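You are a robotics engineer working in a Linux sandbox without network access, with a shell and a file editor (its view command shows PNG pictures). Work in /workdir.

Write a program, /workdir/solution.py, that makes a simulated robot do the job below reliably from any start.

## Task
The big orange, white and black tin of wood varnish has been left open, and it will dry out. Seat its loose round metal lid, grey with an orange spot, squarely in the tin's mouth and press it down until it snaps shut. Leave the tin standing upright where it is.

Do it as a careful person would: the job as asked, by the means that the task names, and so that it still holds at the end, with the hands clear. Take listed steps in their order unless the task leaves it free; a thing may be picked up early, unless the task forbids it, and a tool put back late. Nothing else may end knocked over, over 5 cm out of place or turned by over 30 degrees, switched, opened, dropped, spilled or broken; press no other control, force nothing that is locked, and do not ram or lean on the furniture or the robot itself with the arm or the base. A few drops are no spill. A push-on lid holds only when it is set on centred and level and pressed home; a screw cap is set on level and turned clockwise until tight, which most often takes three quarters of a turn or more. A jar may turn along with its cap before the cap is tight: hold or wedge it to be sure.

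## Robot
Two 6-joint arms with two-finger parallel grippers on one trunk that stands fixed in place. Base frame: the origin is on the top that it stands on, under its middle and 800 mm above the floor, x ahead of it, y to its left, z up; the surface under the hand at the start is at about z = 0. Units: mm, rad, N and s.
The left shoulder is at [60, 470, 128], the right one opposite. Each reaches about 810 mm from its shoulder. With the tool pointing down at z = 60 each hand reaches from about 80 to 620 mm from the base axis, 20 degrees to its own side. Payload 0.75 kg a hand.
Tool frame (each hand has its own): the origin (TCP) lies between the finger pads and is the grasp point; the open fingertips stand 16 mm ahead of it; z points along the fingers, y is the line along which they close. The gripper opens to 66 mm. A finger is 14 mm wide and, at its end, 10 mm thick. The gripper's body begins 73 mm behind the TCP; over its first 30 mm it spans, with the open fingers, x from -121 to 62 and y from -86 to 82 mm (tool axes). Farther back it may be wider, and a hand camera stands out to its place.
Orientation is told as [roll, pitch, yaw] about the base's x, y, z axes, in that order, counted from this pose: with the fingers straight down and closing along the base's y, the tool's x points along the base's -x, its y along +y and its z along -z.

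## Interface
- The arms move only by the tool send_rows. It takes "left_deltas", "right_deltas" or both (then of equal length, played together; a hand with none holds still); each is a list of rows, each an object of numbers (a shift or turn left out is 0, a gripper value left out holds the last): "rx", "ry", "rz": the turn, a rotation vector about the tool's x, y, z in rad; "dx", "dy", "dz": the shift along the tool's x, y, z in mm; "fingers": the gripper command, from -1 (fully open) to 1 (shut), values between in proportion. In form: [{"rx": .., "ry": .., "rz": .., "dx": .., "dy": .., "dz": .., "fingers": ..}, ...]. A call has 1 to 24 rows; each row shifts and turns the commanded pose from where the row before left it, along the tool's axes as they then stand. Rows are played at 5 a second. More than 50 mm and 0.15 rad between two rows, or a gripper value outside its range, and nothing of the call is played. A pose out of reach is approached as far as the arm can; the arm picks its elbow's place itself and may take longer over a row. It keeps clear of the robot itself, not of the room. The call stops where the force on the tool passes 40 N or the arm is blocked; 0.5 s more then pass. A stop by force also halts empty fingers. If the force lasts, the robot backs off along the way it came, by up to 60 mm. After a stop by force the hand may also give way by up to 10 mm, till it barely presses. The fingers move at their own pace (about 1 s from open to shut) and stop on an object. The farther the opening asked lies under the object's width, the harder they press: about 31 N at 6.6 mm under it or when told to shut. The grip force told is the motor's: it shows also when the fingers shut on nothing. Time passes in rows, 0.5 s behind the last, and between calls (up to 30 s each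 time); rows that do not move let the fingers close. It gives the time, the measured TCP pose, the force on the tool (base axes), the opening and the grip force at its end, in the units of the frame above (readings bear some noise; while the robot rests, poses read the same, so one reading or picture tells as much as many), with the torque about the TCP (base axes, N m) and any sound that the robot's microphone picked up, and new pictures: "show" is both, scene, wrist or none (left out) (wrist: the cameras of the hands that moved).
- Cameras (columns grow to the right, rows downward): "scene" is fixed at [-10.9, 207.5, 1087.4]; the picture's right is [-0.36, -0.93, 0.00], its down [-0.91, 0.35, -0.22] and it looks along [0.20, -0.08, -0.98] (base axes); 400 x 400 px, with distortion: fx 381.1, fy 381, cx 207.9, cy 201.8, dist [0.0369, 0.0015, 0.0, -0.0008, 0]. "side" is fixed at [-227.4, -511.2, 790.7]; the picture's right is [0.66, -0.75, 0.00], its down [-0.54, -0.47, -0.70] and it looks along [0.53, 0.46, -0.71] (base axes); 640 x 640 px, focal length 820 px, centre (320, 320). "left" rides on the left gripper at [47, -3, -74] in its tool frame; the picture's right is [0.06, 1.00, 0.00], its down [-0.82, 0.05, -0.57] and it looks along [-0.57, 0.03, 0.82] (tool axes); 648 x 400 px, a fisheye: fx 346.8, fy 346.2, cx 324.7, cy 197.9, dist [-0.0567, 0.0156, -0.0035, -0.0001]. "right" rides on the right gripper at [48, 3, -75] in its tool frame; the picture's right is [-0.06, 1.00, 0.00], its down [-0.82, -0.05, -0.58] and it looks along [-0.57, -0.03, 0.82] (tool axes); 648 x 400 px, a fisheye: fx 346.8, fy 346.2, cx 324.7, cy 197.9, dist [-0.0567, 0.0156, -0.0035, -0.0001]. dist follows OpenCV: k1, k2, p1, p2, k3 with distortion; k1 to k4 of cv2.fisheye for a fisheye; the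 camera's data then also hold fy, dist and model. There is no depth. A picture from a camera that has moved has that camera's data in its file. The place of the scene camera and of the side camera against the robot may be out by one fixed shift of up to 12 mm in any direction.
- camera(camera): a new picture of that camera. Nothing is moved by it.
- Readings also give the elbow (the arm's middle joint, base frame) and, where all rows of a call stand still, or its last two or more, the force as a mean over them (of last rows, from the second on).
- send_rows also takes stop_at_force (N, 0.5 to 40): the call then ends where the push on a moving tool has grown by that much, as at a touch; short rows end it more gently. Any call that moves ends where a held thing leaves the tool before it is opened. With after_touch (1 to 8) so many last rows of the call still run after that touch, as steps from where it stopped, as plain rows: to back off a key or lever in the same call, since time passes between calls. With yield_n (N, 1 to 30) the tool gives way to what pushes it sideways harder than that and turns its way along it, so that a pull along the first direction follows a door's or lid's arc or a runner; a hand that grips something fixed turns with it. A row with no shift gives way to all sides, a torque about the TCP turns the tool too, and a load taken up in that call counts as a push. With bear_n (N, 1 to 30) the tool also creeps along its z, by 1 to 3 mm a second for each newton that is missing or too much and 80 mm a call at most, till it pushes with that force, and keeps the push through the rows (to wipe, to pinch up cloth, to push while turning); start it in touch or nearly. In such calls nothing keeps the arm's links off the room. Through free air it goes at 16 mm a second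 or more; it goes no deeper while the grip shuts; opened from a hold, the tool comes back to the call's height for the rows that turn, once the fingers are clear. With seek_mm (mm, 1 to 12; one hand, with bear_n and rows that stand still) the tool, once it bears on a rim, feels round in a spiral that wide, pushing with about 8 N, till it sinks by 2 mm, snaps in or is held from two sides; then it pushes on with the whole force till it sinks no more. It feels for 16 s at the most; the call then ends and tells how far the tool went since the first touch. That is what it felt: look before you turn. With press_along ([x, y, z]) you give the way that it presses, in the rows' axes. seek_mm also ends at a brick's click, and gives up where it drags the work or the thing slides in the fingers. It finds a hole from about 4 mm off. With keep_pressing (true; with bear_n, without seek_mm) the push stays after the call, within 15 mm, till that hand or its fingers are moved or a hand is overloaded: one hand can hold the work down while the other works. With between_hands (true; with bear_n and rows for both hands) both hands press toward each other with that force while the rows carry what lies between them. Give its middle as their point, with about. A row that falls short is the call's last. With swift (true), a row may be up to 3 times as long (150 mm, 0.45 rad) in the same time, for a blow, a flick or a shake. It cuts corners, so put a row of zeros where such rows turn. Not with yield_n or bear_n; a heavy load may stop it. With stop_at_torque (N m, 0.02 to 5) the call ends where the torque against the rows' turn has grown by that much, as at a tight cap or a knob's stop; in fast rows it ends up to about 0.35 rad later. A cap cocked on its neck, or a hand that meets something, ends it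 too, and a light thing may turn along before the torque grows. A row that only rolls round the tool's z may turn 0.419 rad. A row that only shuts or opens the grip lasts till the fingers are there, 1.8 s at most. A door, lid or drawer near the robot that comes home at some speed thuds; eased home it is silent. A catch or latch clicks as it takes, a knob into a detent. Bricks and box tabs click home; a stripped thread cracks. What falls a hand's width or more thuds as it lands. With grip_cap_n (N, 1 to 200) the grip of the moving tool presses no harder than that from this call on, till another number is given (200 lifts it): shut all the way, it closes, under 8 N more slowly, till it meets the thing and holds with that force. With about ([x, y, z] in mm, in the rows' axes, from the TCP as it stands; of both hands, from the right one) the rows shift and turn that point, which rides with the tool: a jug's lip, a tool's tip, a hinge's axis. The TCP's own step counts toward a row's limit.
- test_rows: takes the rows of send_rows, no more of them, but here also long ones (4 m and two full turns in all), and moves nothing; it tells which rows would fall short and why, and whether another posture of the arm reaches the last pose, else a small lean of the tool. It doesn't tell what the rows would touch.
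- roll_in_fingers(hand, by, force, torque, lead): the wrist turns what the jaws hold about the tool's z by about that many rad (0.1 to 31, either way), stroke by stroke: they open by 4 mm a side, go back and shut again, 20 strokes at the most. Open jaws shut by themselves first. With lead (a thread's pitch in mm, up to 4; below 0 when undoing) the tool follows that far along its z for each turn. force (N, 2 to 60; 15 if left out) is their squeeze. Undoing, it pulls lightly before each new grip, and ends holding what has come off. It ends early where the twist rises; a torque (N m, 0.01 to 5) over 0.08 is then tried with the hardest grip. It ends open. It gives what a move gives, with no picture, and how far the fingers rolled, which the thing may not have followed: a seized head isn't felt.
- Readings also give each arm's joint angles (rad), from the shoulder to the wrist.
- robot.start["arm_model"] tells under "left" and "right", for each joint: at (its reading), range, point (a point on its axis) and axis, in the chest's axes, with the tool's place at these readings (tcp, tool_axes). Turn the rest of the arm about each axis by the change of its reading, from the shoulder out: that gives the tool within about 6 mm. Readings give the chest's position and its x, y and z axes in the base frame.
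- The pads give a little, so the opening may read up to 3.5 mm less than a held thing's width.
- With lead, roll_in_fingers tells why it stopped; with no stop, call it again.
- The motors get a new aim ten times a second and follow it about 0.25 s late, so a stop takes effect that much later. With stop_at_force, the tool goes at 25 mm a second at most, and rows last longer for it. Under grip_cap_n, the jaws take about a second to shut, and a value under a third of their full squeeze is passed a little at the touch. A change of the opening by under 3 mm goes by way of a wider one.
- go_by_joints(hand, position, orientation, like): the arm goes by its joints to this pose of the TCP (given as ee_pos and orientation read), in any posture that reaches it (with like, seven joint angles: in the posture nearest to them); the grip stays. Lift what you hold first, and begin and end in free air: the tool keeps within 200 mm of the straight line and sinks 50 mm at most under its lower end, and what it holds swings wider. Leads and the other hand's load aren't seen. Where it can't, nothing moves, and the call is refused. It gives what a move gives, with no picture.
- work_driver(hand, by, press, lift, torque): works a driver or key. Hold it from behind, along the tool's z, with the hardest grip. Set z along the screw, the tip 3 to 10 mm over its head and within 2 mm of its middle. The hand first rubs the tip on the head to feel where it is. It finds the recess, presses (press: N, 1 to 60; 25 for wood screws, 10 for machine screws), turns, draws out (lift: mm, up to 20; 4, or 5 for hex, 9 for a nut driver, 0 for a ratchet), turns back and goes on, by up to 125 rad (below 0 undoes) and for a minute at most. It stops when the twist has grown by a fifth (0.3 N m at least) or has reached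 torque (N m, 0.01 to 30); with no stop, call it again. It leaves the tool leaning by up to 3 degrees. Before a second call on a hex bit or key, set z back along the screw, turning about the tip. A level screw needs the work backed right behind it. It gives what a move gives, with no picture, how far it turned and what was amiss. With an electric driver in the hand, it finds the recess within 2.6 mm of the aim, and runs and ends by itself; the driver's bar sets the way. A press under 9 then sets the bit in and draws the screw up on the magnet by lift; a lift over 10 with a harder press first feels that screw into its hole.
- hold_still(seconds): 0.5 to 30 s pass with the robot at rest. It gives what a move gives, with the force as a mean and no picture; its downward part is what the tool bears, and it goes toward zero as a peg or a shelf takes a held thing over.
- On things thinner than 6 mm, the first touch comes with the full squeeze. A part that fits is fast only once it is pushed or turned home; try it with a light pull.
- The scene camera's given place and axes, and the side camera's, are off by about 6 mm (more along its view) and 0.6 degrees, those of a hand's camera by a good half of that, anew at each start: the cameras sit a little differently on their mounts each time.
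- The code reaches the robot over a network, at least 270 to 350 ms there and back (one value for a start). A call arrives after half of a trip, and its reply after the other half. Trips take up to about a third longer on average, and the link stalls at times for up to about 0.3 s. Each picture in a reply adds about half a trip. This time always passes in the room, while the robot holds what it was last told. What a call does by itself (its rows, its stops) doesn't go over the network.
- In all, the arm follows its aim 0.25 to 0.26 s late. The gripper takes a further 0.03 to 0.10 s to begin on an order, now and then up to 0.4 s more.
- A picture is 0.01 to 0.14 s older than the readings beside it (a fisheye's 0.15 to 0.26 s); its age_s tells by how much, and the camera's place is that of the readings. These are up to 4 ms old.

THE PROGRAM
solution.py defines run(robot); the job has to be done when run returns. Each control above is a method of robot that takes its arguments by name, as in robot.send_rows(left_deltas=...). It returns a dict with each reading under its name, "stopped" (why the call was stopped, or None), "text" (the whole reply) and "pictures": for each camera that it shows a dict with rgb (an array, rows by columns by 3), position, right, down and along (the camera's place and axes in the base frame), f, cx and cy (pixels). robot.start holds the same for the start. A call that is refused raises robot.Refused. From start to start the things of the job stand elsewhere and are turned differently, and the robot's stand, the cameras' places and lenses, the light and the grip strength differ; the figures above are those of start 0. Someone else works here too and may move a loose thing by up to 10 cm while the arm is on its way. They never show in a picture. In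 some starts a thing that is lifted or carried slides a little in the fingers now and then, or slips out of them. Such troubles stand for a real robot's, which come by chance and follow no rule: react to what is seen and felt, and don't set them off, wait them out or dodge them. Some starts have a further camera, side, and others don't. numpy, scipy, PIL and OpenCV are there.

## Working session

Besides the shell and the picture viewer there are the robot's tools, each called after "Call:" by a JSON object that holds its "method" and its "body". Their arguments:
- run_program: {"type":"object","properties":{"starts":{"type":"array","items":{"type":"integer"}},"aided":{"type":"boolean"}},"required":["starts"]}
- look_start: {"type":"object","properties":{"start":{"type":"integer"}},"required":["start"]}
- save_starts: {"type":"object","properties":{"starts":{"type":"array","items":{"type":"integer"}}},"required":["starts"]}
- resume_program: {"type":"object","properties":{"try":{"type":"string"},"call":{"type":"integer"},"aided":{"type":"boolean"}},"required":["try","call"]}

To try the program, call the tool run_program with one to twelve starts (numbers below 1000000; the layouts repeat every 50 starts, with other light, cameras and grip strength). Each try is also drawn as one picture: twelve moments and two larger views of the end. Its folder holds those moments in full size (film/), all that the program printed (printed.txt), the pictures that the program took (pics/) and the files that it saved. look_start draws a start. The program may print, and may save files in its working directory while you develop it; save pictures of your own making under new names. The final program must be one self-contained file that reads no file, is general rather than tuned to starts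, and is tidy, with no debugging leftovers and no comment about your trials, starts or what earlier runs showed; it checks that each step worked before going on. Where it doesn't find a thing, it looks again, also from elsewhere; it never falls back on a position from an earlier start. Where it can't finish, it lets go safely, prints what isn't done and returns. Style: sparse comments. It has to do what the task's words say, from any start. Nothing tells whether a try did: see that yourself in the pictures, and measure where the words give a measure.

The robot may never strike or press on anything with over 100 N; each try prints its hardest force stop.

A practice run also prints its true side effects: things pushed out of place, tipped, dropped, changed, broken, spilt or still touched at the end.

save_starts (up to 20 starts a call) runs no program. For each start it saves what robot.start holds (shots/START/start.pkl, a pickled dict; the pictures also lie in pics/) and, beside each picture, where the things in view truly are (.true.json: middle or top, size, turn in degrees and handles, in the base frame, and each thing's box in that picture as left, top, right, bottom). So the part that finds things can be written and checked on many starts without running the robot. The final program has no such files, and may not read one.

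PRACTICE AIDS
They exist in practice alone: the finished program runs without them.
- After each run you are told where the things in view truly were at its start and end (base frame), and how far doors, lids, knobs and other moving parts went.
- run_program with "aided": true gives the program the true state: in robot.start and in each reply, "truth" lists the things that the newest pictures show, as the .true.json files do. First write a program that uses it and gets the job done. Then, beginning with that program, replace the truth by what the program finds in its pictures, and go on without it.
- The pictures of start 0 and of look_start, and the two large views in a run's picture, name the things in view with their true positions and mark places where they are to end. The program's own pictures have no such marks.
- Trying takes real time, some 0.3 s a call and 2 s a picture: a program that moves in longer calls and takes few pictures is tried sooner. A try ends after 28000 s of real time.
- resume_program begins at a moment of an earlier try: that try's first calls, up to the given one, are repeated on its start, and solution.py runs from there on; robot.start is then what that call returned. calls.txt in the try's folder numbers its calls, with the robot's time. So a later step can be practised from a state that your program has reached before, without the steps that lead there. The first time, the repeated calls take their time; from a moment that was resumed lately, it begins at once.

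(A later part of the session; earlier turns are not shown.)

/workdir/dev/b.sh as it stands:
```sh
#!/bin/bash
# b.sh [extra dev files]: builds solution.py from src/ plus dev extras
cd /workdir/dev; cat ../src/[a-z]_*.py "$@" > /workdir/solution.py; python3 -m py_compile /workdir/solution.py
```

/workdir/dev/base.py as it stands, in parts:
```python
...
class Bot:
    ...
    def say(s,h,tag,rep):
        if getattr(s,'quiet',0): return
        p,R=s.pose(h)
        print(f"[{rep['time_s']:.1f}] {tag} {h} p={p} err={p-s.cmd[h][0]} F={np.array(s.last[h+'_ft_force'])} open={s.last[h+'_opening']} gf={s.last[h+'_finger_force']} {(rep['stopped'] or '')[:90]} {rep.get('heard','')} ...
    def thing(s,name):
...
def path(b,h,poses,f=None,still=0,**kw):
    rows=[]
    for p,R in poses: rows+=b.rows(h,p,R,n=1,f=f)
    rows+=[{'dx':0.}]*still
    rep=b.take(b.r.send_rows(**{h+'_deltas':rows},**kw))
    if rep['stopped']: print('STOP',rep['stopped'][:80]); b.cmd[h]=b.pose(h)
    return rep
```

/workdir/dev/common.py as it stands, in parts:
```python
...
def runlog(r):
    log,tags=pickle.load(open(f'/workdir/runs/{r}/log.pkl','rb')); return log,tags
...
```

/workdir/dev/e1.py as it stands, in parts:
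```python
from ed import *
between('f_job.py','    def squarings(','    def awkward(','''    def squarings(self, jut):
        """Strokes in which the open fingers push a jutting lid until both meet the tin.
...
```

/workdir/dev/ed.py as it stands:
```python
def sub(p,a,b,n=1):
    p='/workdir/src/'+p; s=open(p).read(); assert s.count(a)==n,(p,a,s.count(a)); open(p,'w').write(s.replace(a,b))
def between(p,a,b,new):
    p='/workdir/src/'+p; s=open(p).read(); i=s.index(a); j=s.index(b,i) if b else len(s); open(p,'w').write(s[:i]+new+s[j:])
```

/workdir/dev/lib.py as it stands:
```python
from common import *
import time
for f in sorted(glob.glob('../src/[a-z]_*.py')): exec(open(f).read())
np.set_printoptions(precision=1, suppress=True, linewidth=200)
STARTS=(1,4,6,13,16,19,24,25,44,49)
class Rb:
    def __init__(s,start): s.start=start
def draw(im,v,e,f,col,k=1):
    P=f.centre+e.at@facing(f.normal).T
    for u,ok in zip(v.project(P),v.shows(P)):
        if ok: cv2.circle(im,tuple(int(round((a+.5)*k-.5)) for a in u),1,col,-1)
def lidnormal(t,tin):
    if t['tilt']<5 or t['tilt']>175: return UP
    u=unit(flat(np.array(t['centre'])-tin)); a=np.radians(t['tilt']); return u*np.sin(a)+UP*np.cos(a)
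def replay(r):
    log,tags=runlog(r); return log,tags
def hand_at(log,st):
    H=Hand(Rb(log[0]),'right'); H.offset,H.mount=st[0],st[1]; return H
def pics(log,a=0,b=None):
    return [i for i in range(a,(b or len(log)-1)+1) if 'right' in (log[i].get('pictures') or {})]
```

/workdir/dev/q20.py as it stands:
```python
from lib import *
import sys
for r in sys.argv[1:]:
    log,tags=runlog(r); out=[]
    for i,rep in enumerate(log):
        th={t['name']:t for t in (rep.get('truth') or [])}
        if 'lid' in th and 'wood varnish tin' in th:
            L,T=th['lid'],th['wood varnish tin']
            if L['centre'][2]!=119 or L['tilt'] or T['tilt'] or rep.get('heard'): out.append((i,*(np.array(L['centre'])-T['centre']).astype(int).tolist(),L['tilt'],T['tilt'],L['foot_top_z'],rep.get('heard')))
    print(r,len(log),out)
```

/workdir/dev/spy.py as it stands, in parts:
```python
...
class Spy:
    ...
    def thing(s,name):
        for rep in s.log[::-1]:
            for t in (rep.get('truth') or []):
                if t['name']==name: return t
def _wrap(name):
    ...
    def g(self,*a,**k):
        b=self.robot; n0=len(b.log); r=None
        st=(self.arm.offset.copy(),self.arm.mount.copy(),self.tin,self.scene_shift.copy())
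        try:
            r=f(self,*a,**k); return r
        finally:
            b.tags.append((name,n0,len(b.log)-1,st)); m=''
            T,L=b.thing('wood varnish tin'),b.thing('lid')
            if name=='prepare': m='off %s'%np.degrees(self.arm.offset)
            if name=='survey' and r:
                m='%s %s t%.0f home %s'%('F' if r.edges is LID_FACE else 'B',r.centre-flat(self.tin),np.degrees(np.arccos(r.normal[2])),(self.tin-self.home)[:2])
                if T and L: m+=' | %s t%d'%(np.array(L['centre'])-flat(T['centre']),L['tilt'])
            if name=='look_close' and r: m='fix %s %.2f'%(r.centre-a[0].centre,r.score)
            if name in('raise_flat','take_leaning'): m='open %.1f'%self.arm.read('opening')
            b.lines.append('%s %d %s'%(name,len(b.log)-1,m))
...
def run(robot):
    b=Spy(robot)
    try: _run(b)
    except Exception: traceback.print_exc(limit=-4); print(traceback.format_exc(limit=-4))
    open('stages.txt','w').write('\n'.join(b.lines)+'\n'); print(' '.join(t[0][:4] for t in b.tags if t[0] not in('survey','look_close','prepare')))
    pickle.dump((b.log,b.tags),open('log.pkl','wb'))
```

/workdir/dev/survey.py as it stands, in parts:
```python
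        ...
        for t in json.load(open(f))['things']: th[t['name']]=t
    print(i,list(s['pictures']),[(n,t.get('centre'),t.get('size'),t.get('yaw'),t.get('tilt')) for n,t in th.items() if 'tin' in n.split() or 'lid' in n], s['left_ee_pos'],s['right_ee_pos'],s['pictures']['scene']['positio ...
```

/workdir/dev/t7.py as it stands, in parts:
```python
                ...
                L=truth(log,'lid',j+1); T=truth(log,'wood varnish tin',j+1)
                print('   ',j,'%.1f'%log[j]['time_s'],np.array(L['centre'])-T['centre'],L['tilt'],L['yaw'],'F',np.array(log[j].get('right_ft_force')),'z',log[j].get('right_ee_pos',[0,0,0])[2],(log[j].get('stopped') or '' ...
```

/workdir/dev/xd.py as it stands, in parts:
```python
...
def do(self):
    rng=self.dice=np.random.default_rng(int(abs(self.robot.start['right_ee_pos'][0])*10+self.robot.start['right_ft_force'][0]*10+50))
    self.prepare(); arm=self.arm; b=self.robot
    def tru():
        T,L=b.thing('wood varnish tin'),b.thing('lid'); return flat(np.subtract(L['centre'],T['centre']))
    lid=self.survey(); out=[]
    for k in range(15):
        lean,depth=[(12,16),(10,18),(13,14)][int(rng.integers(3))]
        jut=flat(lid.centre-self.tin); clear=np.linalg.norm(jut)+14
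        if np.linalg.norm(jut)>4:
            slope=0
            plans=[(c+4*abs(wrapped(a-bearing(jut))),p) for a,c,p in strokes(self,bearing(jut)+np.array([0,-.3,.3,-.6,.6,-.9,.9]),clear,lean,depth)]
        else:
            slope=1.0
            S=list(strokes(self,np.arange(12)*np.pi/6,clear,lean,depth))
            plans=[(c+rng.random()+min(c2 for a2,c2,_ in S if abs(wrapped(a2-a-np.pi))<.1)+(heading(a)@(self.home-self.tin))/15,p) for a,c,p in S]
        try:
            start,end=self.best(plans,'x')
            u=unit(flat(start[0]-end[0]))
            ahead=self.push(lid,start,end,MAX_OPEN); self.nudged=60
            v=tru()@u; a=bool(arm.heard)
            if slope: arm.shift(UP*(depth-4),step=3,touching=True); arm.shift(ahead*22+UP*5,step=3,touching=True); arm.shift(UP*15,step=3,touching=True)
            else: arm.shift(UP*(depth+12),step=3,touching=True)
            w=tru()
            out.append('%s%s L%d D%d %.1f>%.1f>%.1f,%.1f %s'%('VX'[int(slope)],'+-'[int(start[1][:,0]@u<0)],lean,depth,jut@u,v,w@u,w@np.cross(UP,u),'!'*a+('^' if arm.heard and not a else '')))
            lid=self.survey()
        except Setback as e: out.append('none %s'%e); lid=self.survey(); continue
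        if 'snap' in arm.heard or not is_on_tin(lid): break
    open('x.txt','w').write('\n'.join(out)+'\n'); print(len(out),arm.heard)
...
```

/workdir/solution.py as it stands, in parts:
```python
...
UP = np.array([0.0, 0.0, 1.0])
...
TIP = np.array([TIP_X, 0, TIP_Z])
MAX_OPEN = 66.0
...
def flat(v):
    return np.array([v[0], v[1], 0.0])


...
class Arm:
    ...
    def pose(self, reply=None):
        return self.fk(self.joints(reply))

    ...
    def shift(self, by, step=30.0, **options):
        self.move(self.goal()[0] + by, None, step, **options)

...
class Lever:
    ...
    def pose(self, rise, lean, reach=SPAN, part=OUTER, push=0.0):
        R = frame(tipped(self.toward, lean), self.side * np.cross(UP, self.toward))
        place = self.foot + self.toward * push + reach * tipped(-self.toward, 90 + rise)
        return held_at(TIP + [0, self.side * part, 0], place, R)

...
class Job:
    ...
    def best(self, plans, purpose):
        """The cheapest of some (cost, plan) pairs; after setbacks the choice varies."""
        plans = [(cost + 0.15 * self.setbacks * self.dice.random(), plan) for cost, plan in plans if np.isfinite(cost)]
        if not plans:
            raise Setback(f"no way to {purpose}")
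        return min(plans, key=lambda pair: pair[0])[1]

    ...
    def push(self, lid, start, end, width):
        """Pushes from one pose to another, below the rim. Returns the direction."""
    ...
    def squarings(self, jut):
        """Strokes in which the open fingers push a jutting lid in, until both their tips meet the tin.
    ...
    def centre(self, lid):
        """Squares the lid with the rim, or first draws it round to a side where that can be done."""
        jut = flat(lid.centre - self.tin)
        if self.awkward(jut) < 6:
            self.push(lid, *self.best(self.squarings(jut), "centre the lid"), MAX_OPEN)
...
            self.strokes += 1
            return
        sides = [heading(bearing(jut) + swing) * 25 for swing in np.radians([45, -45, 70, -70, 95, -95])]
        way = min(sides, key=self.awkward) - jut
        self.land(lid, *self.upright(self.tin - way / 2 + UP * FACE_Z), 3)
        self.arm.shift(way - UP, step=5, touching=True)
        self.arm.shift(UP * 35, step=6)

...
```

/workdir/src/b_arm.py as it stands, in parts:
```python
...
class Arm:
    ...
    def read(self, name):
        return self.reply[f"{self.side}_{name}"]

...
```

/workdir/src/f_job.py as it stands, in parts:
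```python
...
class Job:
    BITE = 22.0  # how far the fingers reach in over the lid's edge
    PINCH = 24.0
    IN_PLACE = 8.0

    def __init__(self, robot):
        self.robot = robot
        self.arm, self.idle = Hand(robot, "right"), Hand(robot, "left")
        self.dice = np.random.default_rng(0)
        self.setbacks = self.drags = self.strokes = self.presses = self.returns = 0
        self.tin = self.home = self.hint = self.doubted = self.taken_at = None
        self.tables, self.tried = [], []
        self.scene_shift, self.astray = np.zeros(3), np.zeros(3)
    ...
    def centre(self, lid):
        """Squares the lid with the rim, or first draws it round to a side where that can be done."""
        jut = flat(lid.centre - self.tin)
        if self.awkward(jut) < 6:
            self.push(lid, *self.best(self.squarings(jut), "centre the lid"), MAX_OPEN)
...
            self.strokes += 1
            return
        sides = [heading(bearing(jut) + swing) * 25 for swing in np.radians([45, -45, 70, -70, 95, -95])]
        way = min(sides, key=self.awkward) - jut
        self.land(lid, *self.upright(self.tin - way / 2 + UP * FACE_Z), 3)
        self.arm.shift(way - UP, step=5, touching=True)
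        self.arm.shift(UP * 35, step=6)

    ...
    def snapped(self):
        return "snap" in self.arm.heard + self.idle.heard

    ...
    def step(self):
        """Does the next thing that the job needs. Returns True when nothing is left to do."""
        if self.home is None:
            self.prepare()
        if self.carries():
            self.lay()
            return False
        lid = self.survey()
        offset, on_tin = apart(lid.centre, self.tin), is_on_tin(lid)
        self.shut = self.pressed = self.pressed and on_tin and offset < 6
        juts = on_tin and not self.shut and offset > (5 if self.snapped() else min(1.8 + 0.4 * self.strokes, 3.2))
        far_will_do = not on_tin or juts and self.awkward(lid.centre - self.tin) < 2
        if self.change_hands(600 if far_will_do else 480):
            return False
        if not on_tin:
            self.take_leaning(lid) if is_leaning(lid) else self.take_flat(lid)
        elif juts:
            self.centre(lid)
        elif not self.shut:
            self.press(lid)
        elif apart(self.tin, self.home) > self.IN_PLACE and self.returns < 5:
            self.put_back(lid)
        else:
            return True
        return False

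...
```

View /workdir/runs/048_start30839/film.png

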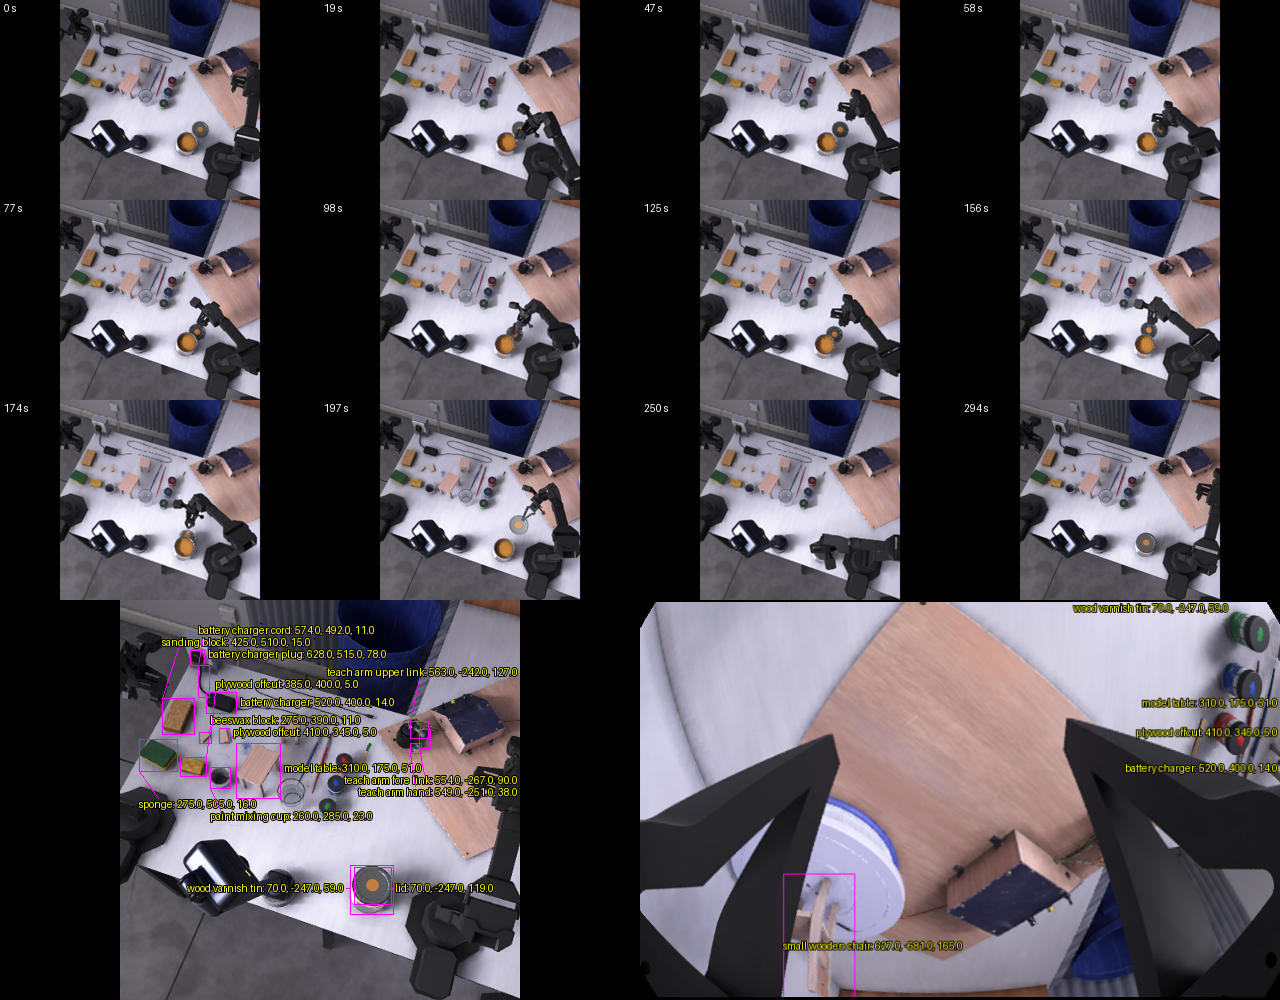

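```bash
cd /workdir/dev && cat > xe.py <<'E'


def centre(self, lid):
    jut = flat(lid.centre - self.tin); arm=self.arm; b=self.robot
    ahead=self.push(lid, *self.best(self.squarings(jut), "centre the lid"), MAX_OPEN)
    out=[]
    for k in range(11):
        T,L=b.thing('wood varnish tin'),b.thing('lid'); p,R=arm.pose()
        out.append('z%.0f:%.0f/t%d'%((p+R@TIP)[2]-117,-np.subtract(L['centre'],T['centre'])@ahead,L['tilt']))
        if k<10: arm.shift(UP*2.8,step=3,touching=True)
    print(' '.join(out),arm.heard); self.strokes+=1
Job.centre=centre
Job.press=lambda self,lid: 1/0
E
./b.sh spy.py xe.py && sed -i 's/    except Exception: traceback.print_exc(limit=-4); print(traceback.format_exc(limit=-4))/    except ZeroDivisionError: pass/' ../solution.py && echo ok
```

```text
ok
```

Call:
{"method": "run_program", "body": {"starts": [30222,30737], "aided": true}}

```text
start 30222: the program ran to its end; ended at 70 s after 26 calls; force stops 0; side effects: none; picture: runs/049_start30222/film.png
truly, at the start (base frame, mm): wood varnish tin middle [178.0, -172.0, 59.0], turned -93.0 degrees; model table middle [310.0, 325.0, 51.0], turned 172.0 degrees; plywood offcut middle [410.0, 495.0, 5.0], turned -145.0 degrees; plywood offcut middle [385.0, 550.0, 5.0], turned 160.0 degrees; paint mixing cup middle [260.0, 435.0, 23.0], turned 180.0 degrees; model stool middle [480.0, 290.0, 38.0], turned -168.0 degrees; beeswax block middle [275.0, 540.0, 11.0], turned -85.0 degrees; battery charger middle [520.0, 550.0, 14.0], turned -90.0 degrees; sanding block middle [425.0, 660.0, 15.0], turned -176.0 degrees; lid middle [200.0, -155.0, 119.0], turned 180.0 degrees; small wooden chair middle [627.0, -531.0, 165.0], turned 174.0 degrees; sponge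 middle [275.0, 655.0, 16.0]; battery charger plug middle [628.0, 665.0, 78.0], turned -90.0 degrees; charging lead middle [603.0, 310.0, 2.0]; turntable plate middle [623.0, -541.0, 72.0], turned to 0.0 degrees (shut 0.0, open 90.0); rinsing glass middle [265.0, 205.0, 46.0], turned 180.0 degrees
truly, at the end (base frame, mm): wood varnish tin middle [173.0, -177.0, 59.0], turned -93.0 degrees; lid middle [174.0, -177.0, 119.0], turned -178.0 degrees; model table middle [310.0, 325.0, 51.0], turned 172.0 degrees; paint mixing cup middle [260.0, 435.0, 23.0], turned 180.0 degrees; beeswax block middle [275.0, 540.0, 11.0], turned -85.0 degrees; plywood offcut middle [410.0, 495.0, 5.0], turned -145.0 degrees; plywood offcut middle [385.0, 550.0, 5.0], turned 160.0 degrees; model stool middle [480.0, 290.0, 38.0], turned -168.0 degrees; sponge middle [275.0, 655.0, 16.0]; lid of the green paint middle [270.0, 95.0, 45.0], turned 180.0 degrees; rinsing glass middle [265.0, 205.0, 46.0], turned 180.0 degrees; battery charger middle [520.0, 550.0, 14.0], turned -90.0 degrees; pot of green paint middle [270.0, 95.0, 24.0], turned 180.0 degrees; sanding block middle [425.0, 660.0, 15.0], turned -176.0 degrees; lid of the blue paint middle [350.0, 95.0, 45.0], turned 180.0 degrees; red elbow wire middle [557.0, -102.0, 147.0]
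truly, parts that move: turntable plate turns from 0 (shut) to 90 (open) degrees: 0 at the start, 0 to 0 on the way, 0 at the end; teach arm fore link turns from 0 (shut) to 100 (open) degrees: 0 at the start, 0 to 0 on the way, 0 at the end; teach arm upper link turns from 0 (shut) to 60 (open) degrees: -0 at the start, -0 to -0 on the way, -0 at the end; teach arm hand turns from 0 (shut) to 110 (open) degrees: 0 at the start, 0 to 0 on the way, 0 at the end; teach arm swivel turns from 0 (shut) to -45 (open) degrees: -0 at the start, -0 to -0 on the way, -0 at the end
z-17:5/t0 z-14:4/t0 z-12:4/t0 z-11:4/t0 z-7:4/t0 z-4:3/t0 z-0:2/t0 z2:1/t0 z5:1/t0 z8:1/t0 z11:1/t0

start 30737: the program ran to its end; ended at 186 s after 72 calls; force stops 0; side effects: none; picture: runs/049_start30737/film.png
truly, at the start (base frame, mm): wood varnish tin middle [143.0, -37.0, 59.0], turned -175.0 degrees; lid of the blue paint middle [350.0, 195.0, 45.0], turned 180.0 degrees; lid of the green paint middle [270.0, 195.0, 45.0], turned 180.0 degrees; red elbow wire middle [557.0, -2.0, 147.0]; lid of the red paint middle [430.0, 195.0, 45.0], turned 180.0 degrees; green elbow wire middle [557.0, -1.0, 142.0]; pot of blue paint middle [350.0, 195.0, 24.0], turned 180.0 degrees; teach arm upper link middle [563.0, 8.0, 127.0], turned to -0.0 degrees (shut 0.0, open 60.0); pot of green paint middle [270.0, 195.0, 24.0], turned 180.0 degrees; pot of red paint middle [430.0, 195.0, 24.0], turned 180.0 degrees; teach arm fore link middle [554.0, -18.0, 90.0], turned to 0.0 degrees (shut 0.0, open 100.0); lid middle [288.0, -70.0, 2.0], turned -28.0 degrees; stirring stick middle [480.0, 145.0, 2.0], turned -4.0 degrees; teach arm swivel middle [587.0, 33.0, 85.0], turned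 to -0.0 degrees (shut 0.0, open -45.0); teach arm hand middle [549.0, -1.0, 38.0], turned to 0.0 degrees (shut 0.0, open 110.0); red art brush middle [425.0, 265.0, 5.0], turned 3.0 degrees
truly, at the end (base frame, mm): wood varnish tin middle [125.0, -31.0, 59.0], turned -179.0 degrees; lid middle [124.0, -30.0, 119.0], turned -35.0 degrees; model table middle [310.0, 425.0, 51.0], turned 172.0 degrees; paint mixing cup middle [260.0, 535.0, 23.0], turned 180.0 degrees; model stool middle [480.0, 390.0, 38.0], turned -168.0 degrees; rinsing glass middle [265.0, 305.0, 46.0], turned 180.0 degrees; plywood offcut middle [410.0, 595.0, 5.0], turned -145.0 degrees; lid of the green paint middle [270.0, 195.0, 45.0], turned 180.0 degrees; blue art brush middle [430.0, 305.0, 5.0], turned -3.0 degrees; plywood offcut middle [385.0, 650.0, 5.0], turned 160.0 degrees; lid of the blue paint middle [350.0, 195.0, 45.0], turned 180.0 degrees; pot of green paint middle [270.0, 195.0, 24.0], turned 180.0 degrees; red art brush middle [425.0, 265.0, 5.0], turned 3.0 degrees; lid of the red paint middle [430.0, 195.0, 45.0], turned 180.0 degrees; pot of blue paint middle [350.0, 195.0, 24.0], turned 180.0 degrees; pot of red paint middle [430.0, 195.0, 24.0], turned 180.0 degrees
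truly, parts that move: teach arm upper link turns from 0 (shut) to 60 (open) degrees: -0 at the start, -0 to -0 on the way, -0 at the end; teach arm fore link turns from 0 (shut) to 100 (open) degrees: 0 at the start, 0 to 0 on the way, 0 at the end; teach arm swivel turns from 0 (shut) to -45 (open) degrees: -0 at the start, -0 to -0 on the way, -0 at the end; teach arm hand turns from 0 (shut) to 110 (open) degrees: 0 at the start, 0 to 0 on the way, 0 at the end; turntable plate turns from 0 (shut) to 90 (open) degrees: 0 at the start, 0 to 0 on the way, 0 at the end
z-22:6/t0 z-19:4/t0 z-17:4/t0 z-15:4/t0 z-13:4/t0 z-11:3/t0 z-7:2/t0 z-5:1/t0 z-2:1/t0 z3:-1/t0 z5:-1/t0 
drag rais lay
```

```bash
cd /workdir/dev && python3 - <<'E'
s=open('xd.py').read()
s=s.replace("lean,depth=[(12,16),(10,18),(13,14)][int(rng.integers(3))]","lean,depth=12,16; speed=[3,1.2][int(rng.integers(2))]")
s=s.replace("if np.linalg.norm(jut)>4:","if np.linalg.norm(jut)>4.5:")
s=s.replace("            slope=1.0\n","            slope=1.0; depth=7\n")
s=s.replace("arm.shift(UP*(depth-4),step=3,touching=True); arm.shift(ahead*22+UP*5,step=3,touching=True); arm.shift(UP*15,step=3,touching=True)","arm.shift((UP+ahead*1.3)*19,step=3,touching=True)")
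s=s.replace("arm.shift(UP*(depth+12),step=3,touching=True)","arm.shift(UP*(depth+12),step=speed,touching=True)")
s=s.replace("'%s%s L%d D%d","'%s%s S%.1f D%d").replace("[int(start[1][:,0]@u<0)],lean,depth","[int(start[1][:,0]@u<0)],speed,depth")
s=s.replace("range(15)","range(25)")
open('xf.py','w').write(s)
E
./b.sh spy.py xf.py && echo ok
```

```text
ok
```

Call:
{"method": "run_program", "body": {"starts": [30222,206,208,244], "aided": true}}

```text
start 30222: the program ran to its end; ended at 561 s after 212 calls; force stops 0; side effects: none; picture: runs/050_start30222/film.png
truly, at the start (base frame, mm): wood varnish tin middle [178.0, -172.0, 59.0], turned -93.0 degrees; model table middle [310.0, 325.0, 51.0], turned 172.0 degrees; plywood offcut middle [410.0, 495.0, 5.0], turned -145.0 degrees; plywood offcut middle [385.0, 550.0, 5.0], turned 160.0 degrees; paint mixing cup middle [260.0, 435.0, 23.0], turned 180.0 degrees; model stool middle [480.0, 290.0, 38.0], turned -168.0 degrees; beeswax block middle [275.0, 540.0, 11.0], turned -85.0 degrees; battery charger middle [520.0, 550.0, 14.0], turned -90.0 degrees; sanding block middle [425.0, 660.0, 15.0], turned -176.0 degrees; lid middle [200.0, -155.0, 119.0], turned 180.0 degrees; small wooden chair middle [627.0, -531.0, 165.0], turned 174.0 degrees; sponge middle [275.0, 655.0, 16.0]; battery charger plug middle [628.0, 665.0, 78.0], turned -90.0 degrees; charging lead middle [603.0, 310.0, 2.0]; turntable plate middle [623.0, -541.0, 72.0], turned to 0.0 degrees (shut 0.0, open 90.0); rinsing glass middle [265.0, 205.0, 46.0], turned 180.0 degrees
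truly, at the end (base frame, mm): wood varnish tin middle [171.0, -170.0, 59.0], turned -83.0 degrees; lid middle [171.0, -170.0, 121.0], turned 166.0 degrees; model table middle [310.0, 325.0, 51.0], turned 172.0 degrees; paint mixing cup middle [260.0, 435.0, 23.0], turned 180.0 degrees; beeswax block middle [275.0, 540.0, 11.0], turned -85.0 degrees; plywood offcut middle [410.0, 495.0, 5.0], turned -145.0 degrees; plywood offcut middle [385.0, 550.0, 5.0], turned 160.0 degrees; model stool middle [480.0, 290.0, 38.0], turned -168.0 degrees; sponge middle [275.0, 655.0, 16.0]; rinsing glass middle [265.0, 205.0, 46.0], turned 180.0 degrees; lid of the green paint middle [270.0, 95.0, 45.0], turned 180.0 degrees; battery charger middle [520.0, 550.0, 14.0], turned -90.0 degrees; sanding block middle [425.0, 660.0, 15.0], turned -176.0 degrees; pot of green paint middle [270.0, 95.0, 24.0], turned 180.0 degrees; lid of the blue paint middle [350.0, 95.0, 45.0], turned 180.0 degrees; blue art brush middle [430.0, 205.0, 5.0], turned -3.0 degrees
truly, parts that move: turntable plate turns from 0 (shut) to 90 (open) degrees: 0 at the start, 0 to 0 on the way, 0 at the end; teach arm fore link turns from 0 (shut) to 100 (open) degrees: 0 at the start, 0 to 0 on the way, 0 at the end; teach arm upper link turns from 0 (shut) to 60 (open) degrees: -0 at the start, -0 to -0 on the way, -0 at the end; teach arm hand turns from 0 (shut) to 110 (open) degrees: 0 at the start, 0 to 0 on the way, 0 at the end; teach arm swivel turns from 0 (shut) to -45 (open) degrees: -0 at the start, -0 to -0 on the way, -0 at the end
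25

start 206: the program ran to its end; ended at 583 s after 213 calls; force stops 0; side effects: none; picture: runs/050_start206/film.png
truly, at the start (base frame, mm): wood varnish tin middle [158.0, -78.0, 59.0], turned 62.0 degrees; lid middle [200.0, -105.0, 119.0], turned 180.0 degrees; lid of the green paint middle [270.0, 145.0, 45.0], turned 180.0 degrees; lid of the blue paint middle [350.0, 145.0, 45.0], turned 180.0 degrees; pot of green paint middle [270.0, 145.0, 24.0], turned 180.0 degrees; pot of blue paint middle [350.0, 145.0, 24.0], turned 180.0 degrees; lid of the red paint middle [430.0, 145.0, 45.0], turned 180.0 degrees; red elbow wire middle [557.0, -52.0, 147.0]; green elbow wire middle [557.0, -50.0, 142.0]; pot of red paint middle [430.0, 145.0, 24.0], turned 180.0 degrees; teach arm upper link middle [563.0, -42.0, 127.0], turned to -0.0 degrees (shut 0.0, open 60.0); teach arm fore link middle [554.0, -67.0, 90.0], turned to 0.0 degrees (shut 0.0, open 100.0); stirring stick middle [480.0, 95.0, 2.0], turned -4.0 degrees; rinsing glass middle [265.0, 255.0, 46.0], turned 180.0 degrees; teach arm hand middle [549.0, -51.0, 38.0], turned to 0.0 degrees (shut 0.0, open 110.0); teach arm swivel middle [587.0, -17.0, 85.0], turned to -0.0 degrees (shut 0.0, open -45.0)
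truly, at the end (base frame, mm): wood varnish tin middle [153.0, -82.0, 59.0], turned 45.0 degrees; lid middle [147.0, -80.0, 119.0], turned 146.0 degrees; model table middle [310.0, 375.0, 51.0], turned 172.0 degrees; paint mixing cup middle [260.0, 485.0, 23.0], turned -180.0 degrees; beeswax block middle [275.0, 590.0, 11.0], turned -85.0 degrees; model stool middle [480.0, 340.0, 38.0], turned -168.0 degrees; plywood offcut middle [410.0, 545.0, 5.0], turned -145.0 degrees; rinsing glass middle [265.0, 255.0, 46.0], turned 180.0 degrees; lid of the green paint middle [270.0, 145.0, 45.0], turned 180.0 degrees; pot of green paint middle [270.0, 145.0, 24.0], turned 180.0 degrees; lid of the blue paint middle [350.0, 145.0, 45.0], turned 180.0 degrees; sponge middle [275.0, 705.0, 16.0]; blue art brush middle [430.0, 255.0, 5.0], turned -3.0 degrees; battery charger middle [520.0, 600.0, 14.0], turned -90.0 degrees; pot of blue paint middle [350.0, 145.0, 24.0], turned 180.0 degrees; red elbow wire middle [557.0, -52.0, 147.0]
truly, parts that move: teach arm upper link turns from 0 (shut) to 60 (open) degrees: -0 at the start, -0 to -0 on the way, -0 at the end; teach arm fore link turns from 0 (shut) to 100 (open) degrees: 0 at the start, 0 to 0 on the way, 0 at the end; teach arm hand turns from 0 (shut) to 110 (open) degrees: 0 at the start, 0 to 0 on the way, 0 at the end; teach arm swivel turns from 0 (shut) to -45 (open) degrees: -0 at the start, -0 to -0 on the way, -0 at the end; turntable plate turns from 0 (shut) to 90 (open) degrees: 0 at the start, 0 to 0 on the way, 0 at the end
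25

start 208: the program ran to its end; ended at 579 s after 214 calls; force stops 0; side effects: none; picture: runs/050_start208/film.png
truly, at the start (base frame, mm): wood varnish tin middle [179.0, -58.0, 59.0], turned -129.0 degrees; lid middle [200.0, -105.0, 119.0], turned 180.0 degrees; lid of the green paint middle [270.0, 145.0, 45.0], turned 180.0 degrees; lid of the blue paint middle [350.0, 145.0, 45.0], turned 180.0 degrees; pot of green paint middle [270.0, 145.0, 24.0], turned 180.0 degrees; pot of blue paint middle [350.0, 145.0, 24.0], turned 180.0 degrees; lid of the red paint middle [430.0, 145.0, 45.0], turned 180.0 degrees; red elbow wire middle [557.0, -52.0, 147.0]; pot of red paint middle [430.0, 145.0, 24.0], turned 180.0 degrees; teach arm upper link middle [563.0, -42.0, 127.0], turned to -0.0 degrees (shut 0.0, open 60.0); teach arm fore link middle [554.0, -68.0, 90.0], turned to 0.0 degrees (shut 0.0, open 100.0); stirring stick middle [480.0, 95.0, 2.0], turned -4.0 degrees; rinsing glass middle [265.0, 255.0, 46.0], turned 180.0 degrees; teach arm hand middle [549.0, -51.0, 38.0], turned to 0.0 degrees (shut 0.0, open 110.0); teach arm swivel middle [587.0, -17.0, 85.0], turned to -0.0 degrees (shut 0.0, open -45.0); red art brush middle [425.0, 215.0, 5.0], turned 3.0 degrees
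truly, at the end (base frame, mm): wood varnish tin middle [170.0, -62.0, 59.0], turned -110.0 degrees; lid middle [170.0, -61.0, 119.0], turned -165.0 degrees; model table middle [310.0, 375.0, 51.0], turned 172.0 degrees; paint mixing cup middle [260.0, 485.0, 23.0], turned 180.0 degrees; lid of the green paint middle [270.0, 145.0, 45.0], turned 180.0 degrees; model stool middle [480.0, 340.0, 38.0], turned -168.0 degrees; rinsing glass middle [265.0, 255.0, 46.0], turned 180.0 degrees; pot of green paint middle [270.0, 145.0, 24.0], turned 180.0 degrees; plywood offcut middle [385.0, 600.0, 5.0], turned 160.0 degrees; lid of the blue paint middle [350.0, 145.0, 45.0], turned 180.0 degrees; pot of blue paint middle [350.0, 145.0, 24.0], turned 180.0 degrees; blue art brush middle [430.0, 255.0, 5.0], turned -3.0 degrees; battery charger middle [520.0, 600.0, 14.0], turned -90.0 degrees; red elbow wire middle [557.0, -52.0, 147.0]; lid of the red paint middle [430.0, 145.0, 45.0], turned 180.0 degrees; red art brush middle [425.0, 215.0, 5.0], turned 3.0 degrees
truly, parts that move: teach arm upper link turns from 0 (shut) to 60 (open) degrees: -0 at the start, -0 to -0 on the way, -0 at the end; teach arm fore link turns from 0 (shut) to 100 (open) degrees: 0 at the start, 0 to 0 on the way, 0 at the end; teach arm hand turns from 0 (shut) to 110 (open) degrees: 0 at the start, 0 to 0 on the way, 0 at the end; teach arm swivel turns from 0 (shut) to -45 (open) degrees: -0 at the start, -0 to -0 on the way, -0 at the end; turntable plate turns from 0 (shut) to 90 (open) degrees: 0 at the start, 0 to 0 on the way, 0 at the end
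25

start 244: the program ran to its end; ended at 164 s after 58 calls; force stops 0; side effects: none; picture: runs/050_start244/film.png
truly, at the start (base frame, mm): wood varnish tin middle [198.0, -147.0, 59.0], turned -131.0 degrees; model table middle [310.0, 325.0, 51.0], turned 172.0 degrees; plywood offcut middle [410.0, 495.0, 5.0], turned -145.0 degrees; plywood offcut middle [385.0, 550.0, 5.0], turned 160.0 degrees; paint mixing cup middle [260.0, 435.0, 23.0], turned -180.0 degrees; model stool middle [480.0, 290.0, 38.0], turned -168.0 degrees; beeswax block middle [275.0, 540.0, 11.0], turned -85.0 degrees; battery charger middle [520.0, 550.0, 14.0], turned -90.0 degrees; sanding block middle [425.0, 660.0, 15.0], turned -176.0 degrees; lid middle [200.0, -155.0, 119.0], turned -180.0 degrees; sponge middle [275.0, 655.0, 16.0]; battery charger cord middle [574.0, 642.0, 11.0]; small wooden chair middle [627.0, -531.0, 165.0], turned 174.0 degrees; charging lead middle [602.0, 310.0, 2.0]; blue art brush middle [430.0, 205.0, 5.0], turned -3.0 degrees; rinsing glass middle [265.0, 205.0, 46.0], turned 180.0 degrees
truly, at the end (base frame, mm): wood varnish tin middle [195.0, -155.0, 59.0], turned -123.0 degrees; lid middle [191.0, -154.0, 119.0], turned -173.0 degrees; model table middle [310.0, 325.0, 51.0], turned 172.0 degrees; paint mixing cup middle [260.0, 435.0, 23.0], turned -180.0 degrees; beeswax block middle [275.0, 540.0, 11.0], turned -85.0 degrees; plywood offcut middle [410.0, 495.0, 5.0], turned -145.0 degrees; plywood offcut middle [385.0, 550.0, 5.0], turned 160.0 degrees; model stool middle [480.0, 290.0, 38.0], turned -168.0 degrees; lid of the green paint middle [270.0, 95.0, 45.0], turned 180.0 degrees; sponge middle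 [275.0, 655.0, 16.0]; rinsing glass middle [265.0, 205.0, 46.0], turned 180.0 degrees; pot of green paint middle [270.0, 95.0, 24.0], turned 180.0 degrees; battery charger middle [520.0, 550.0, 14.0], turned -90.0 degrees; sanding block middle [425.0, 660.0, 15.0], turned -176.0 degrees; lid of the blue paint middle [350.0, 95.0, 45.0], turned 180.0 degrees; grey elbow wire middle [555.0, -106.0, 146.0]
truly, parts that move: turntable plate turns from 0 (shut) to 90 (open) degrees: 0 at the start, 0 to 0 on the way, 0 at the end; teach arm fore link turns from 0 (shut) to 100 (open) degrees: 0 at the start, 0 to 0 on the way, 0 at the end; teach arm upper link turns from 0 (shut) to 60 (open) degrees: -0 at the start, -0 to -0 on the way, -0 at the end; teach arm hand turns from 0 (shut) to 110 (open) degrees: 0 at the start, 0 to 0 on the way, 0 at the end; teach arm swivel turns from 0 (shut) to -45 (open) degrees: -0 at the start, -0 to -0 on the way, -0 at the end
6 snap
```

```bash
cd /workdir/dev && cat ../runs/050*/x.txt | grep -v '^X' | sort -k2,2 -s | cut -d' ' -f1,2,4- | paste - - -; tail -3 ../runs/050_start244/x.txt; OMP_NUM_THREADS=1 python3 q20.py 050_start244; python3 - <<'E'
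from lib import *
log,tags=runlog('050_start244')
for i in range(len(log)-8,len(log)):
    th={t['name']:t for t in log[i].get('truth') or []}
    if 'lid' in th: print(i,np.subtract(th['lid']['centre'],th['wood varnish tin']['centre']),th['lid']['foot_top_z'],np.array(log[i].get('right_ee_pos')),log[i].get('right_ft_force'),log[i].get('heard'))
E
```

```text
V- S1.2 46.4>5.3>2.8,-0.6 	V- S1.2 4.6>3.5>-2.2,0.2 	V+ S1.2 7.1>4.0>-2.0,-0.0 
V- S1.2 6.5>3.6>-0.8,0.6 	V- S1.2 5.9>4.5>-0.9,-0.4 	V+ S1.2 4.8>4.0>0.1,2.0 
V+ S1.2 6.0>3.6>-0.4,0.9 	V+ S1.2 6.1>4.0>-1.0,-1.0 	V- S1.2 4.9>5.1>-1.1,-0.9 
V+ S1.2 6.1>4.5>-1.7,-1.1 	V+ S1.2 9.1>4.5>0.0,0.0 	V+ S1.2 10.7>4.8>-1.0,-2.0 
V- S1.2 9.8>6.0>-0.0,1.0 	V+ S1.2 7.4>4.4>0.3,-0.9 	V- S1.2 7.8>5.1>-0.8,1.2 
V+ S1.2 5.6>4.1>4.1,0.7 !	V- S1.2 6.9>4.5>0.0,0.0 	V- S1.2 5.0>4.0>-2.0,0.9 
V- S1.2 4.8>4.1>-0.5,-0.8 	V- S1.2 4.7>3.6>-1.6,1.2 	V+ S1.2 6.2>4.1>-0.3,1.0 
V- S1.2 5.0>4.1>1.7,-2.3 	V+ S1.2 5.4>5.0>-0.7,0.7 	V+ S3.0 6.4>4.1>0.0,0.0 
V+ S3.0 5.8>3.9>0.5,3.1 	V- S3.0 5.4>4.9>2.8,-1.5 	V+ S3.0 50.8>4.1>0.0,0.0 
V+ S3.0 6.6>5.3>-0.5,0.8 	V- S3.0 6.4>5.1>0.0,0.0 	V+ S3.0 7.2>4.5>0.0,0.0 
V- S3.0 6.2>5.1>3.9,0.7 	V- S3.0 8.7>5.0>4.0,-0.8 	V+ S3.0 6.8>5.0>-0.7,-0.7 
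V- S3.0 28.3>5.0>3.0,-1.0 	V+ S3.0 6.6>4.9>-0.5,0.9 	V- S3.0 6.5>4.0>0.1,2.0 
V+ S3.0 8.0>4.1>2.1,-0.9 	V- S3.0 5.8>4.1>0.0,0.0 	
V+ S3.0 D16 6.8>5.0>-0.7,-0.7 
X- S3.0 D7 -0.5>0.9>-4.5,-0.3 
V+ S1.2 D16 5.6>4.1>4.1,0.7 !
050_start244 59 [(55, -4, 1, 60, 0, 0, [117.0, 121.0], 'snap')]
51 [-4.  2. 60.] [117.0, 121.0] [ 161.6 -132.1  235.8] [-1.0, -10.9, -3.9] None
52 [-4.  2. 60.] [117.0, 121.0] [ 124.4 -119.4  154.9] [0.5, 2.5, 6.6] None
53 [-4.  2. 60.] [117.0, 121.0] [ 123.9 -120.4  110.7] [0.1, 2.3, 6.2] None
54 [-4.  2. 60.] [117.0, 121.0] [ 141.5 -128.4  114.1] [-2.5, 16.4, 2.2] None
55 [-4.  1. 60.] [117.0, 121.0] [ 144.5 -129.8  114.2] [-2.3, 16.2, 3.1] snap
56 [-4.  1. 60.] [117.0, 121.0] [ 146.8 -130.7  140.7] [-1.1, -0.7, -9.1] None
57 [-4.  1. 60.] [117.0, 121.0] [ 147.7 -131.   171.7] [-0.2, -0.6, -8.2] None
58 [-4.  1. 60.] [117.0, 121.0] [ 193.8 -171.1  270.3] [-1.0, 0.9, -9.4] None
```

```bash
cd /workdir/dev && cat > q21.py <<'E'
from lib import *
import sys
for d in sorted(glob.glob('../runs/0[2-5]*/log.pkl')):
    r=d.split('/')[2]
    try: st=open(d.replace('log.pkl','stages.txt')).read()
    except: continue
    if 'snap' not in st: continue
    try: log,tags=runlog(r)
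    except Exception as e: continue
    i=next((i for i,rep in enumerate(log) if 'snap' in str(rep.get('heard'))),None)
    if i is None: continue
    names=[t[0] for t in tags if t[1]<=i<=t[2]]
    if 'press' in names: continue
    s=max(('left','right'),key=lambda s:np.linalg.norm(np.subtract(log[i].get(s+'_ee_pos',[0]*3),log[i-1].get(s+'_ee_pos',[0]*3))))
    mv=lambda j:np.subtract(log[j][s+'_ee_pos'],log[j-1][s+'_ee_pos'])
    f=lambda j:'%.0f/%+.1f'%(np.hypot(*mv(j)[:2]),mv(j)[2])
    print(r,names[:1],'open %.0f'%log[i][s+'_opening'],f(i-1),'['+f(i)+']',f(i+1) if i+1<len(log) else '','dt %.1f'%(log[i]['time_s']-log[i-1]['time_s']))
E
OMP_NUM_THREADS=1 timeout 550 python3 q21.py 2>&1 | tail -40
```

```text
021_start12 [] open 0 1/+0.7 [1/+44.4] 23/+91.1 dt 2.0
021_start22 [] open 0 1/+0.7 [2/+45.1] 24/+91.8 dt 2.2
022_start29 ['centre'] open 66 0/-46.4 [50/-0.1] 11/-0.6 dt 4.7
027_start101 ['centre'] open 66 3/-41.7 [44/+3.7] 11/-1.9 dt 4.3
027_start106 ['centre'] open 66 1/-44.6 [63/-0.9] 0/+0.0 dt 5.7
027_start110 ['centre'] open 66 2/-44.6 [52/-1.0] 10/-2.2 dt 4.7
029_start111 ['centre'] open 66 2/-46.6 [43/+0.1] 2/-0.1 dt 4.2
029_start134 ['centre'] open 66 1/-49.5 [52/+1.7] 2/-0.9 dt 4.7
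029_start138 ['centre'] open 66 2/-45.6 [43/+1.1] 1/-0.1 dt 4.1
029_start140 ['centre'] open 66 3/-49.6 [33/-0.3] 1/+0.2 dt 3.5
030_start146 ['centre'] open 66 2/-41.9 [54/-0.2] 1/-0.1 dt 4.9
030_start148 ['centre'] open 66 3/-43.0 [47/-2.0] 4/-0.2 dt 4.3
030_start154 ['centre'] open 66 3/-46.7 [40/-1.0] 0/+0.1 dt 3.8
030_start161 ['centre'] open 66 3/-47.6 [57/+1.0] 2/+0.2 dt 5.2
031_start72 ['centre'] open 66 46/+7.2 [1/+0.5] 17/-2.1 dt 1.3
031_start87 ['centre'] open 66 39/+4.8 [3/+0.8] 12/-2.2 dt 1.5
032_start1302 ['centre'] open 66 1/-47.4 [48/+9.1] 0/+0.0 dt 4.4
032_start4757 ['centre'] open 66 2/-48.0 [50/+7.4] 2/+0.5 dt 4.5
033_start11 ['centre'] open 66 4/-47.6 [54/+9.1] 2/+0.4 dt 4.7
033_start12 ['centre'] open 66 1/-44.8 [49/+9.3] 2/+0.7 dt 4.4
033_start46 ['centre'] open 66 4/-42.7 [52/+11.4] 1/+0.8 dt 4.9
037_start306 [] open 66 29/+3.9 [2/+0.4] 15/-1.4 dt 1.5
037_start322 [] open 0 0/-0.2 [15/+0.2] 3/+34.1 dt 1.6
037_start344 [] open 0 0/-0.1 [13/+0.2] 4/+32.8 dt 1.5
037_start358 [] open 0 0/-1.0 [11/+0.0] 5/+33.0 dt 1.6
039_start22222 ['centre'] open 66 2/-43.1 [44/+7.5] 1/+0.4 dt 4.4
039_start22449 ['centre'] open 66 33/+5.9 [2/+0.7] 14/-2.4 dt 1.2
041_start24110 ['centre'] open 66 47/-1.8 [3/+0.3] 1/+14.4 dt 1.4
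043_start27643 ['centre'] open 66 50/-0.8 [3/-0.1] 2/+17.3 dt 1.5
046_start628 ['centre'] open 66 50/-0.3 [3/-0.1] 2/+20.2 dt 1.3
046_start641 ['centre'] open 66 48/+1.9 [2/+0.0] 2/+23.8 dt 1.3
047_start144 [] open 66 1/+10.6 [19/+3.6] 4/+17.6 dt 2.4
050_start244 [] open 66 19/+3.4 [3/+0.1] 2/+26.5 dt 1.5
```

```bash
cd /workdir/dev && cat > /tmp/e3.py <<'E'
import sys; sys.path.insert(0,'/workdir/dev')
from ed import *
sub('f_job.py','''            self.arm.shift(UP * 28, step=3, touching=True)  # the rising tips leave the lid flush with the wall
''','''            self.arm.shift(UP * 28, step=1.5, touching=True)  # rising slowly, the tips wipe the lid flush with the wall
''')
sub('f_job.py','offset < 6\n','offset < self.SEATED\n')
sub('f_job.py','''        juts = on_tin and not self.shut and offset > (5 if self.snapped() else min(1.8 + 0.4 * self.strokes, 3.2))
''','''        allowed = self.SEATED if self.shut or self.snapped() else min(1.8 + 0.4 * self.strokes, 3.2)
        juts = on_tin and offset > allowed
''')
sub('f_job.py','''    IN_PLACE = 8.0
''','''    SEATED, IN_PLACE = 6.0, 8.0
''')
E
python3 /tmp/e3.py && ./b.sh spy.py spy2.py && awk 'length>120' ../src/*.py; echo built
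```

```text
built
```

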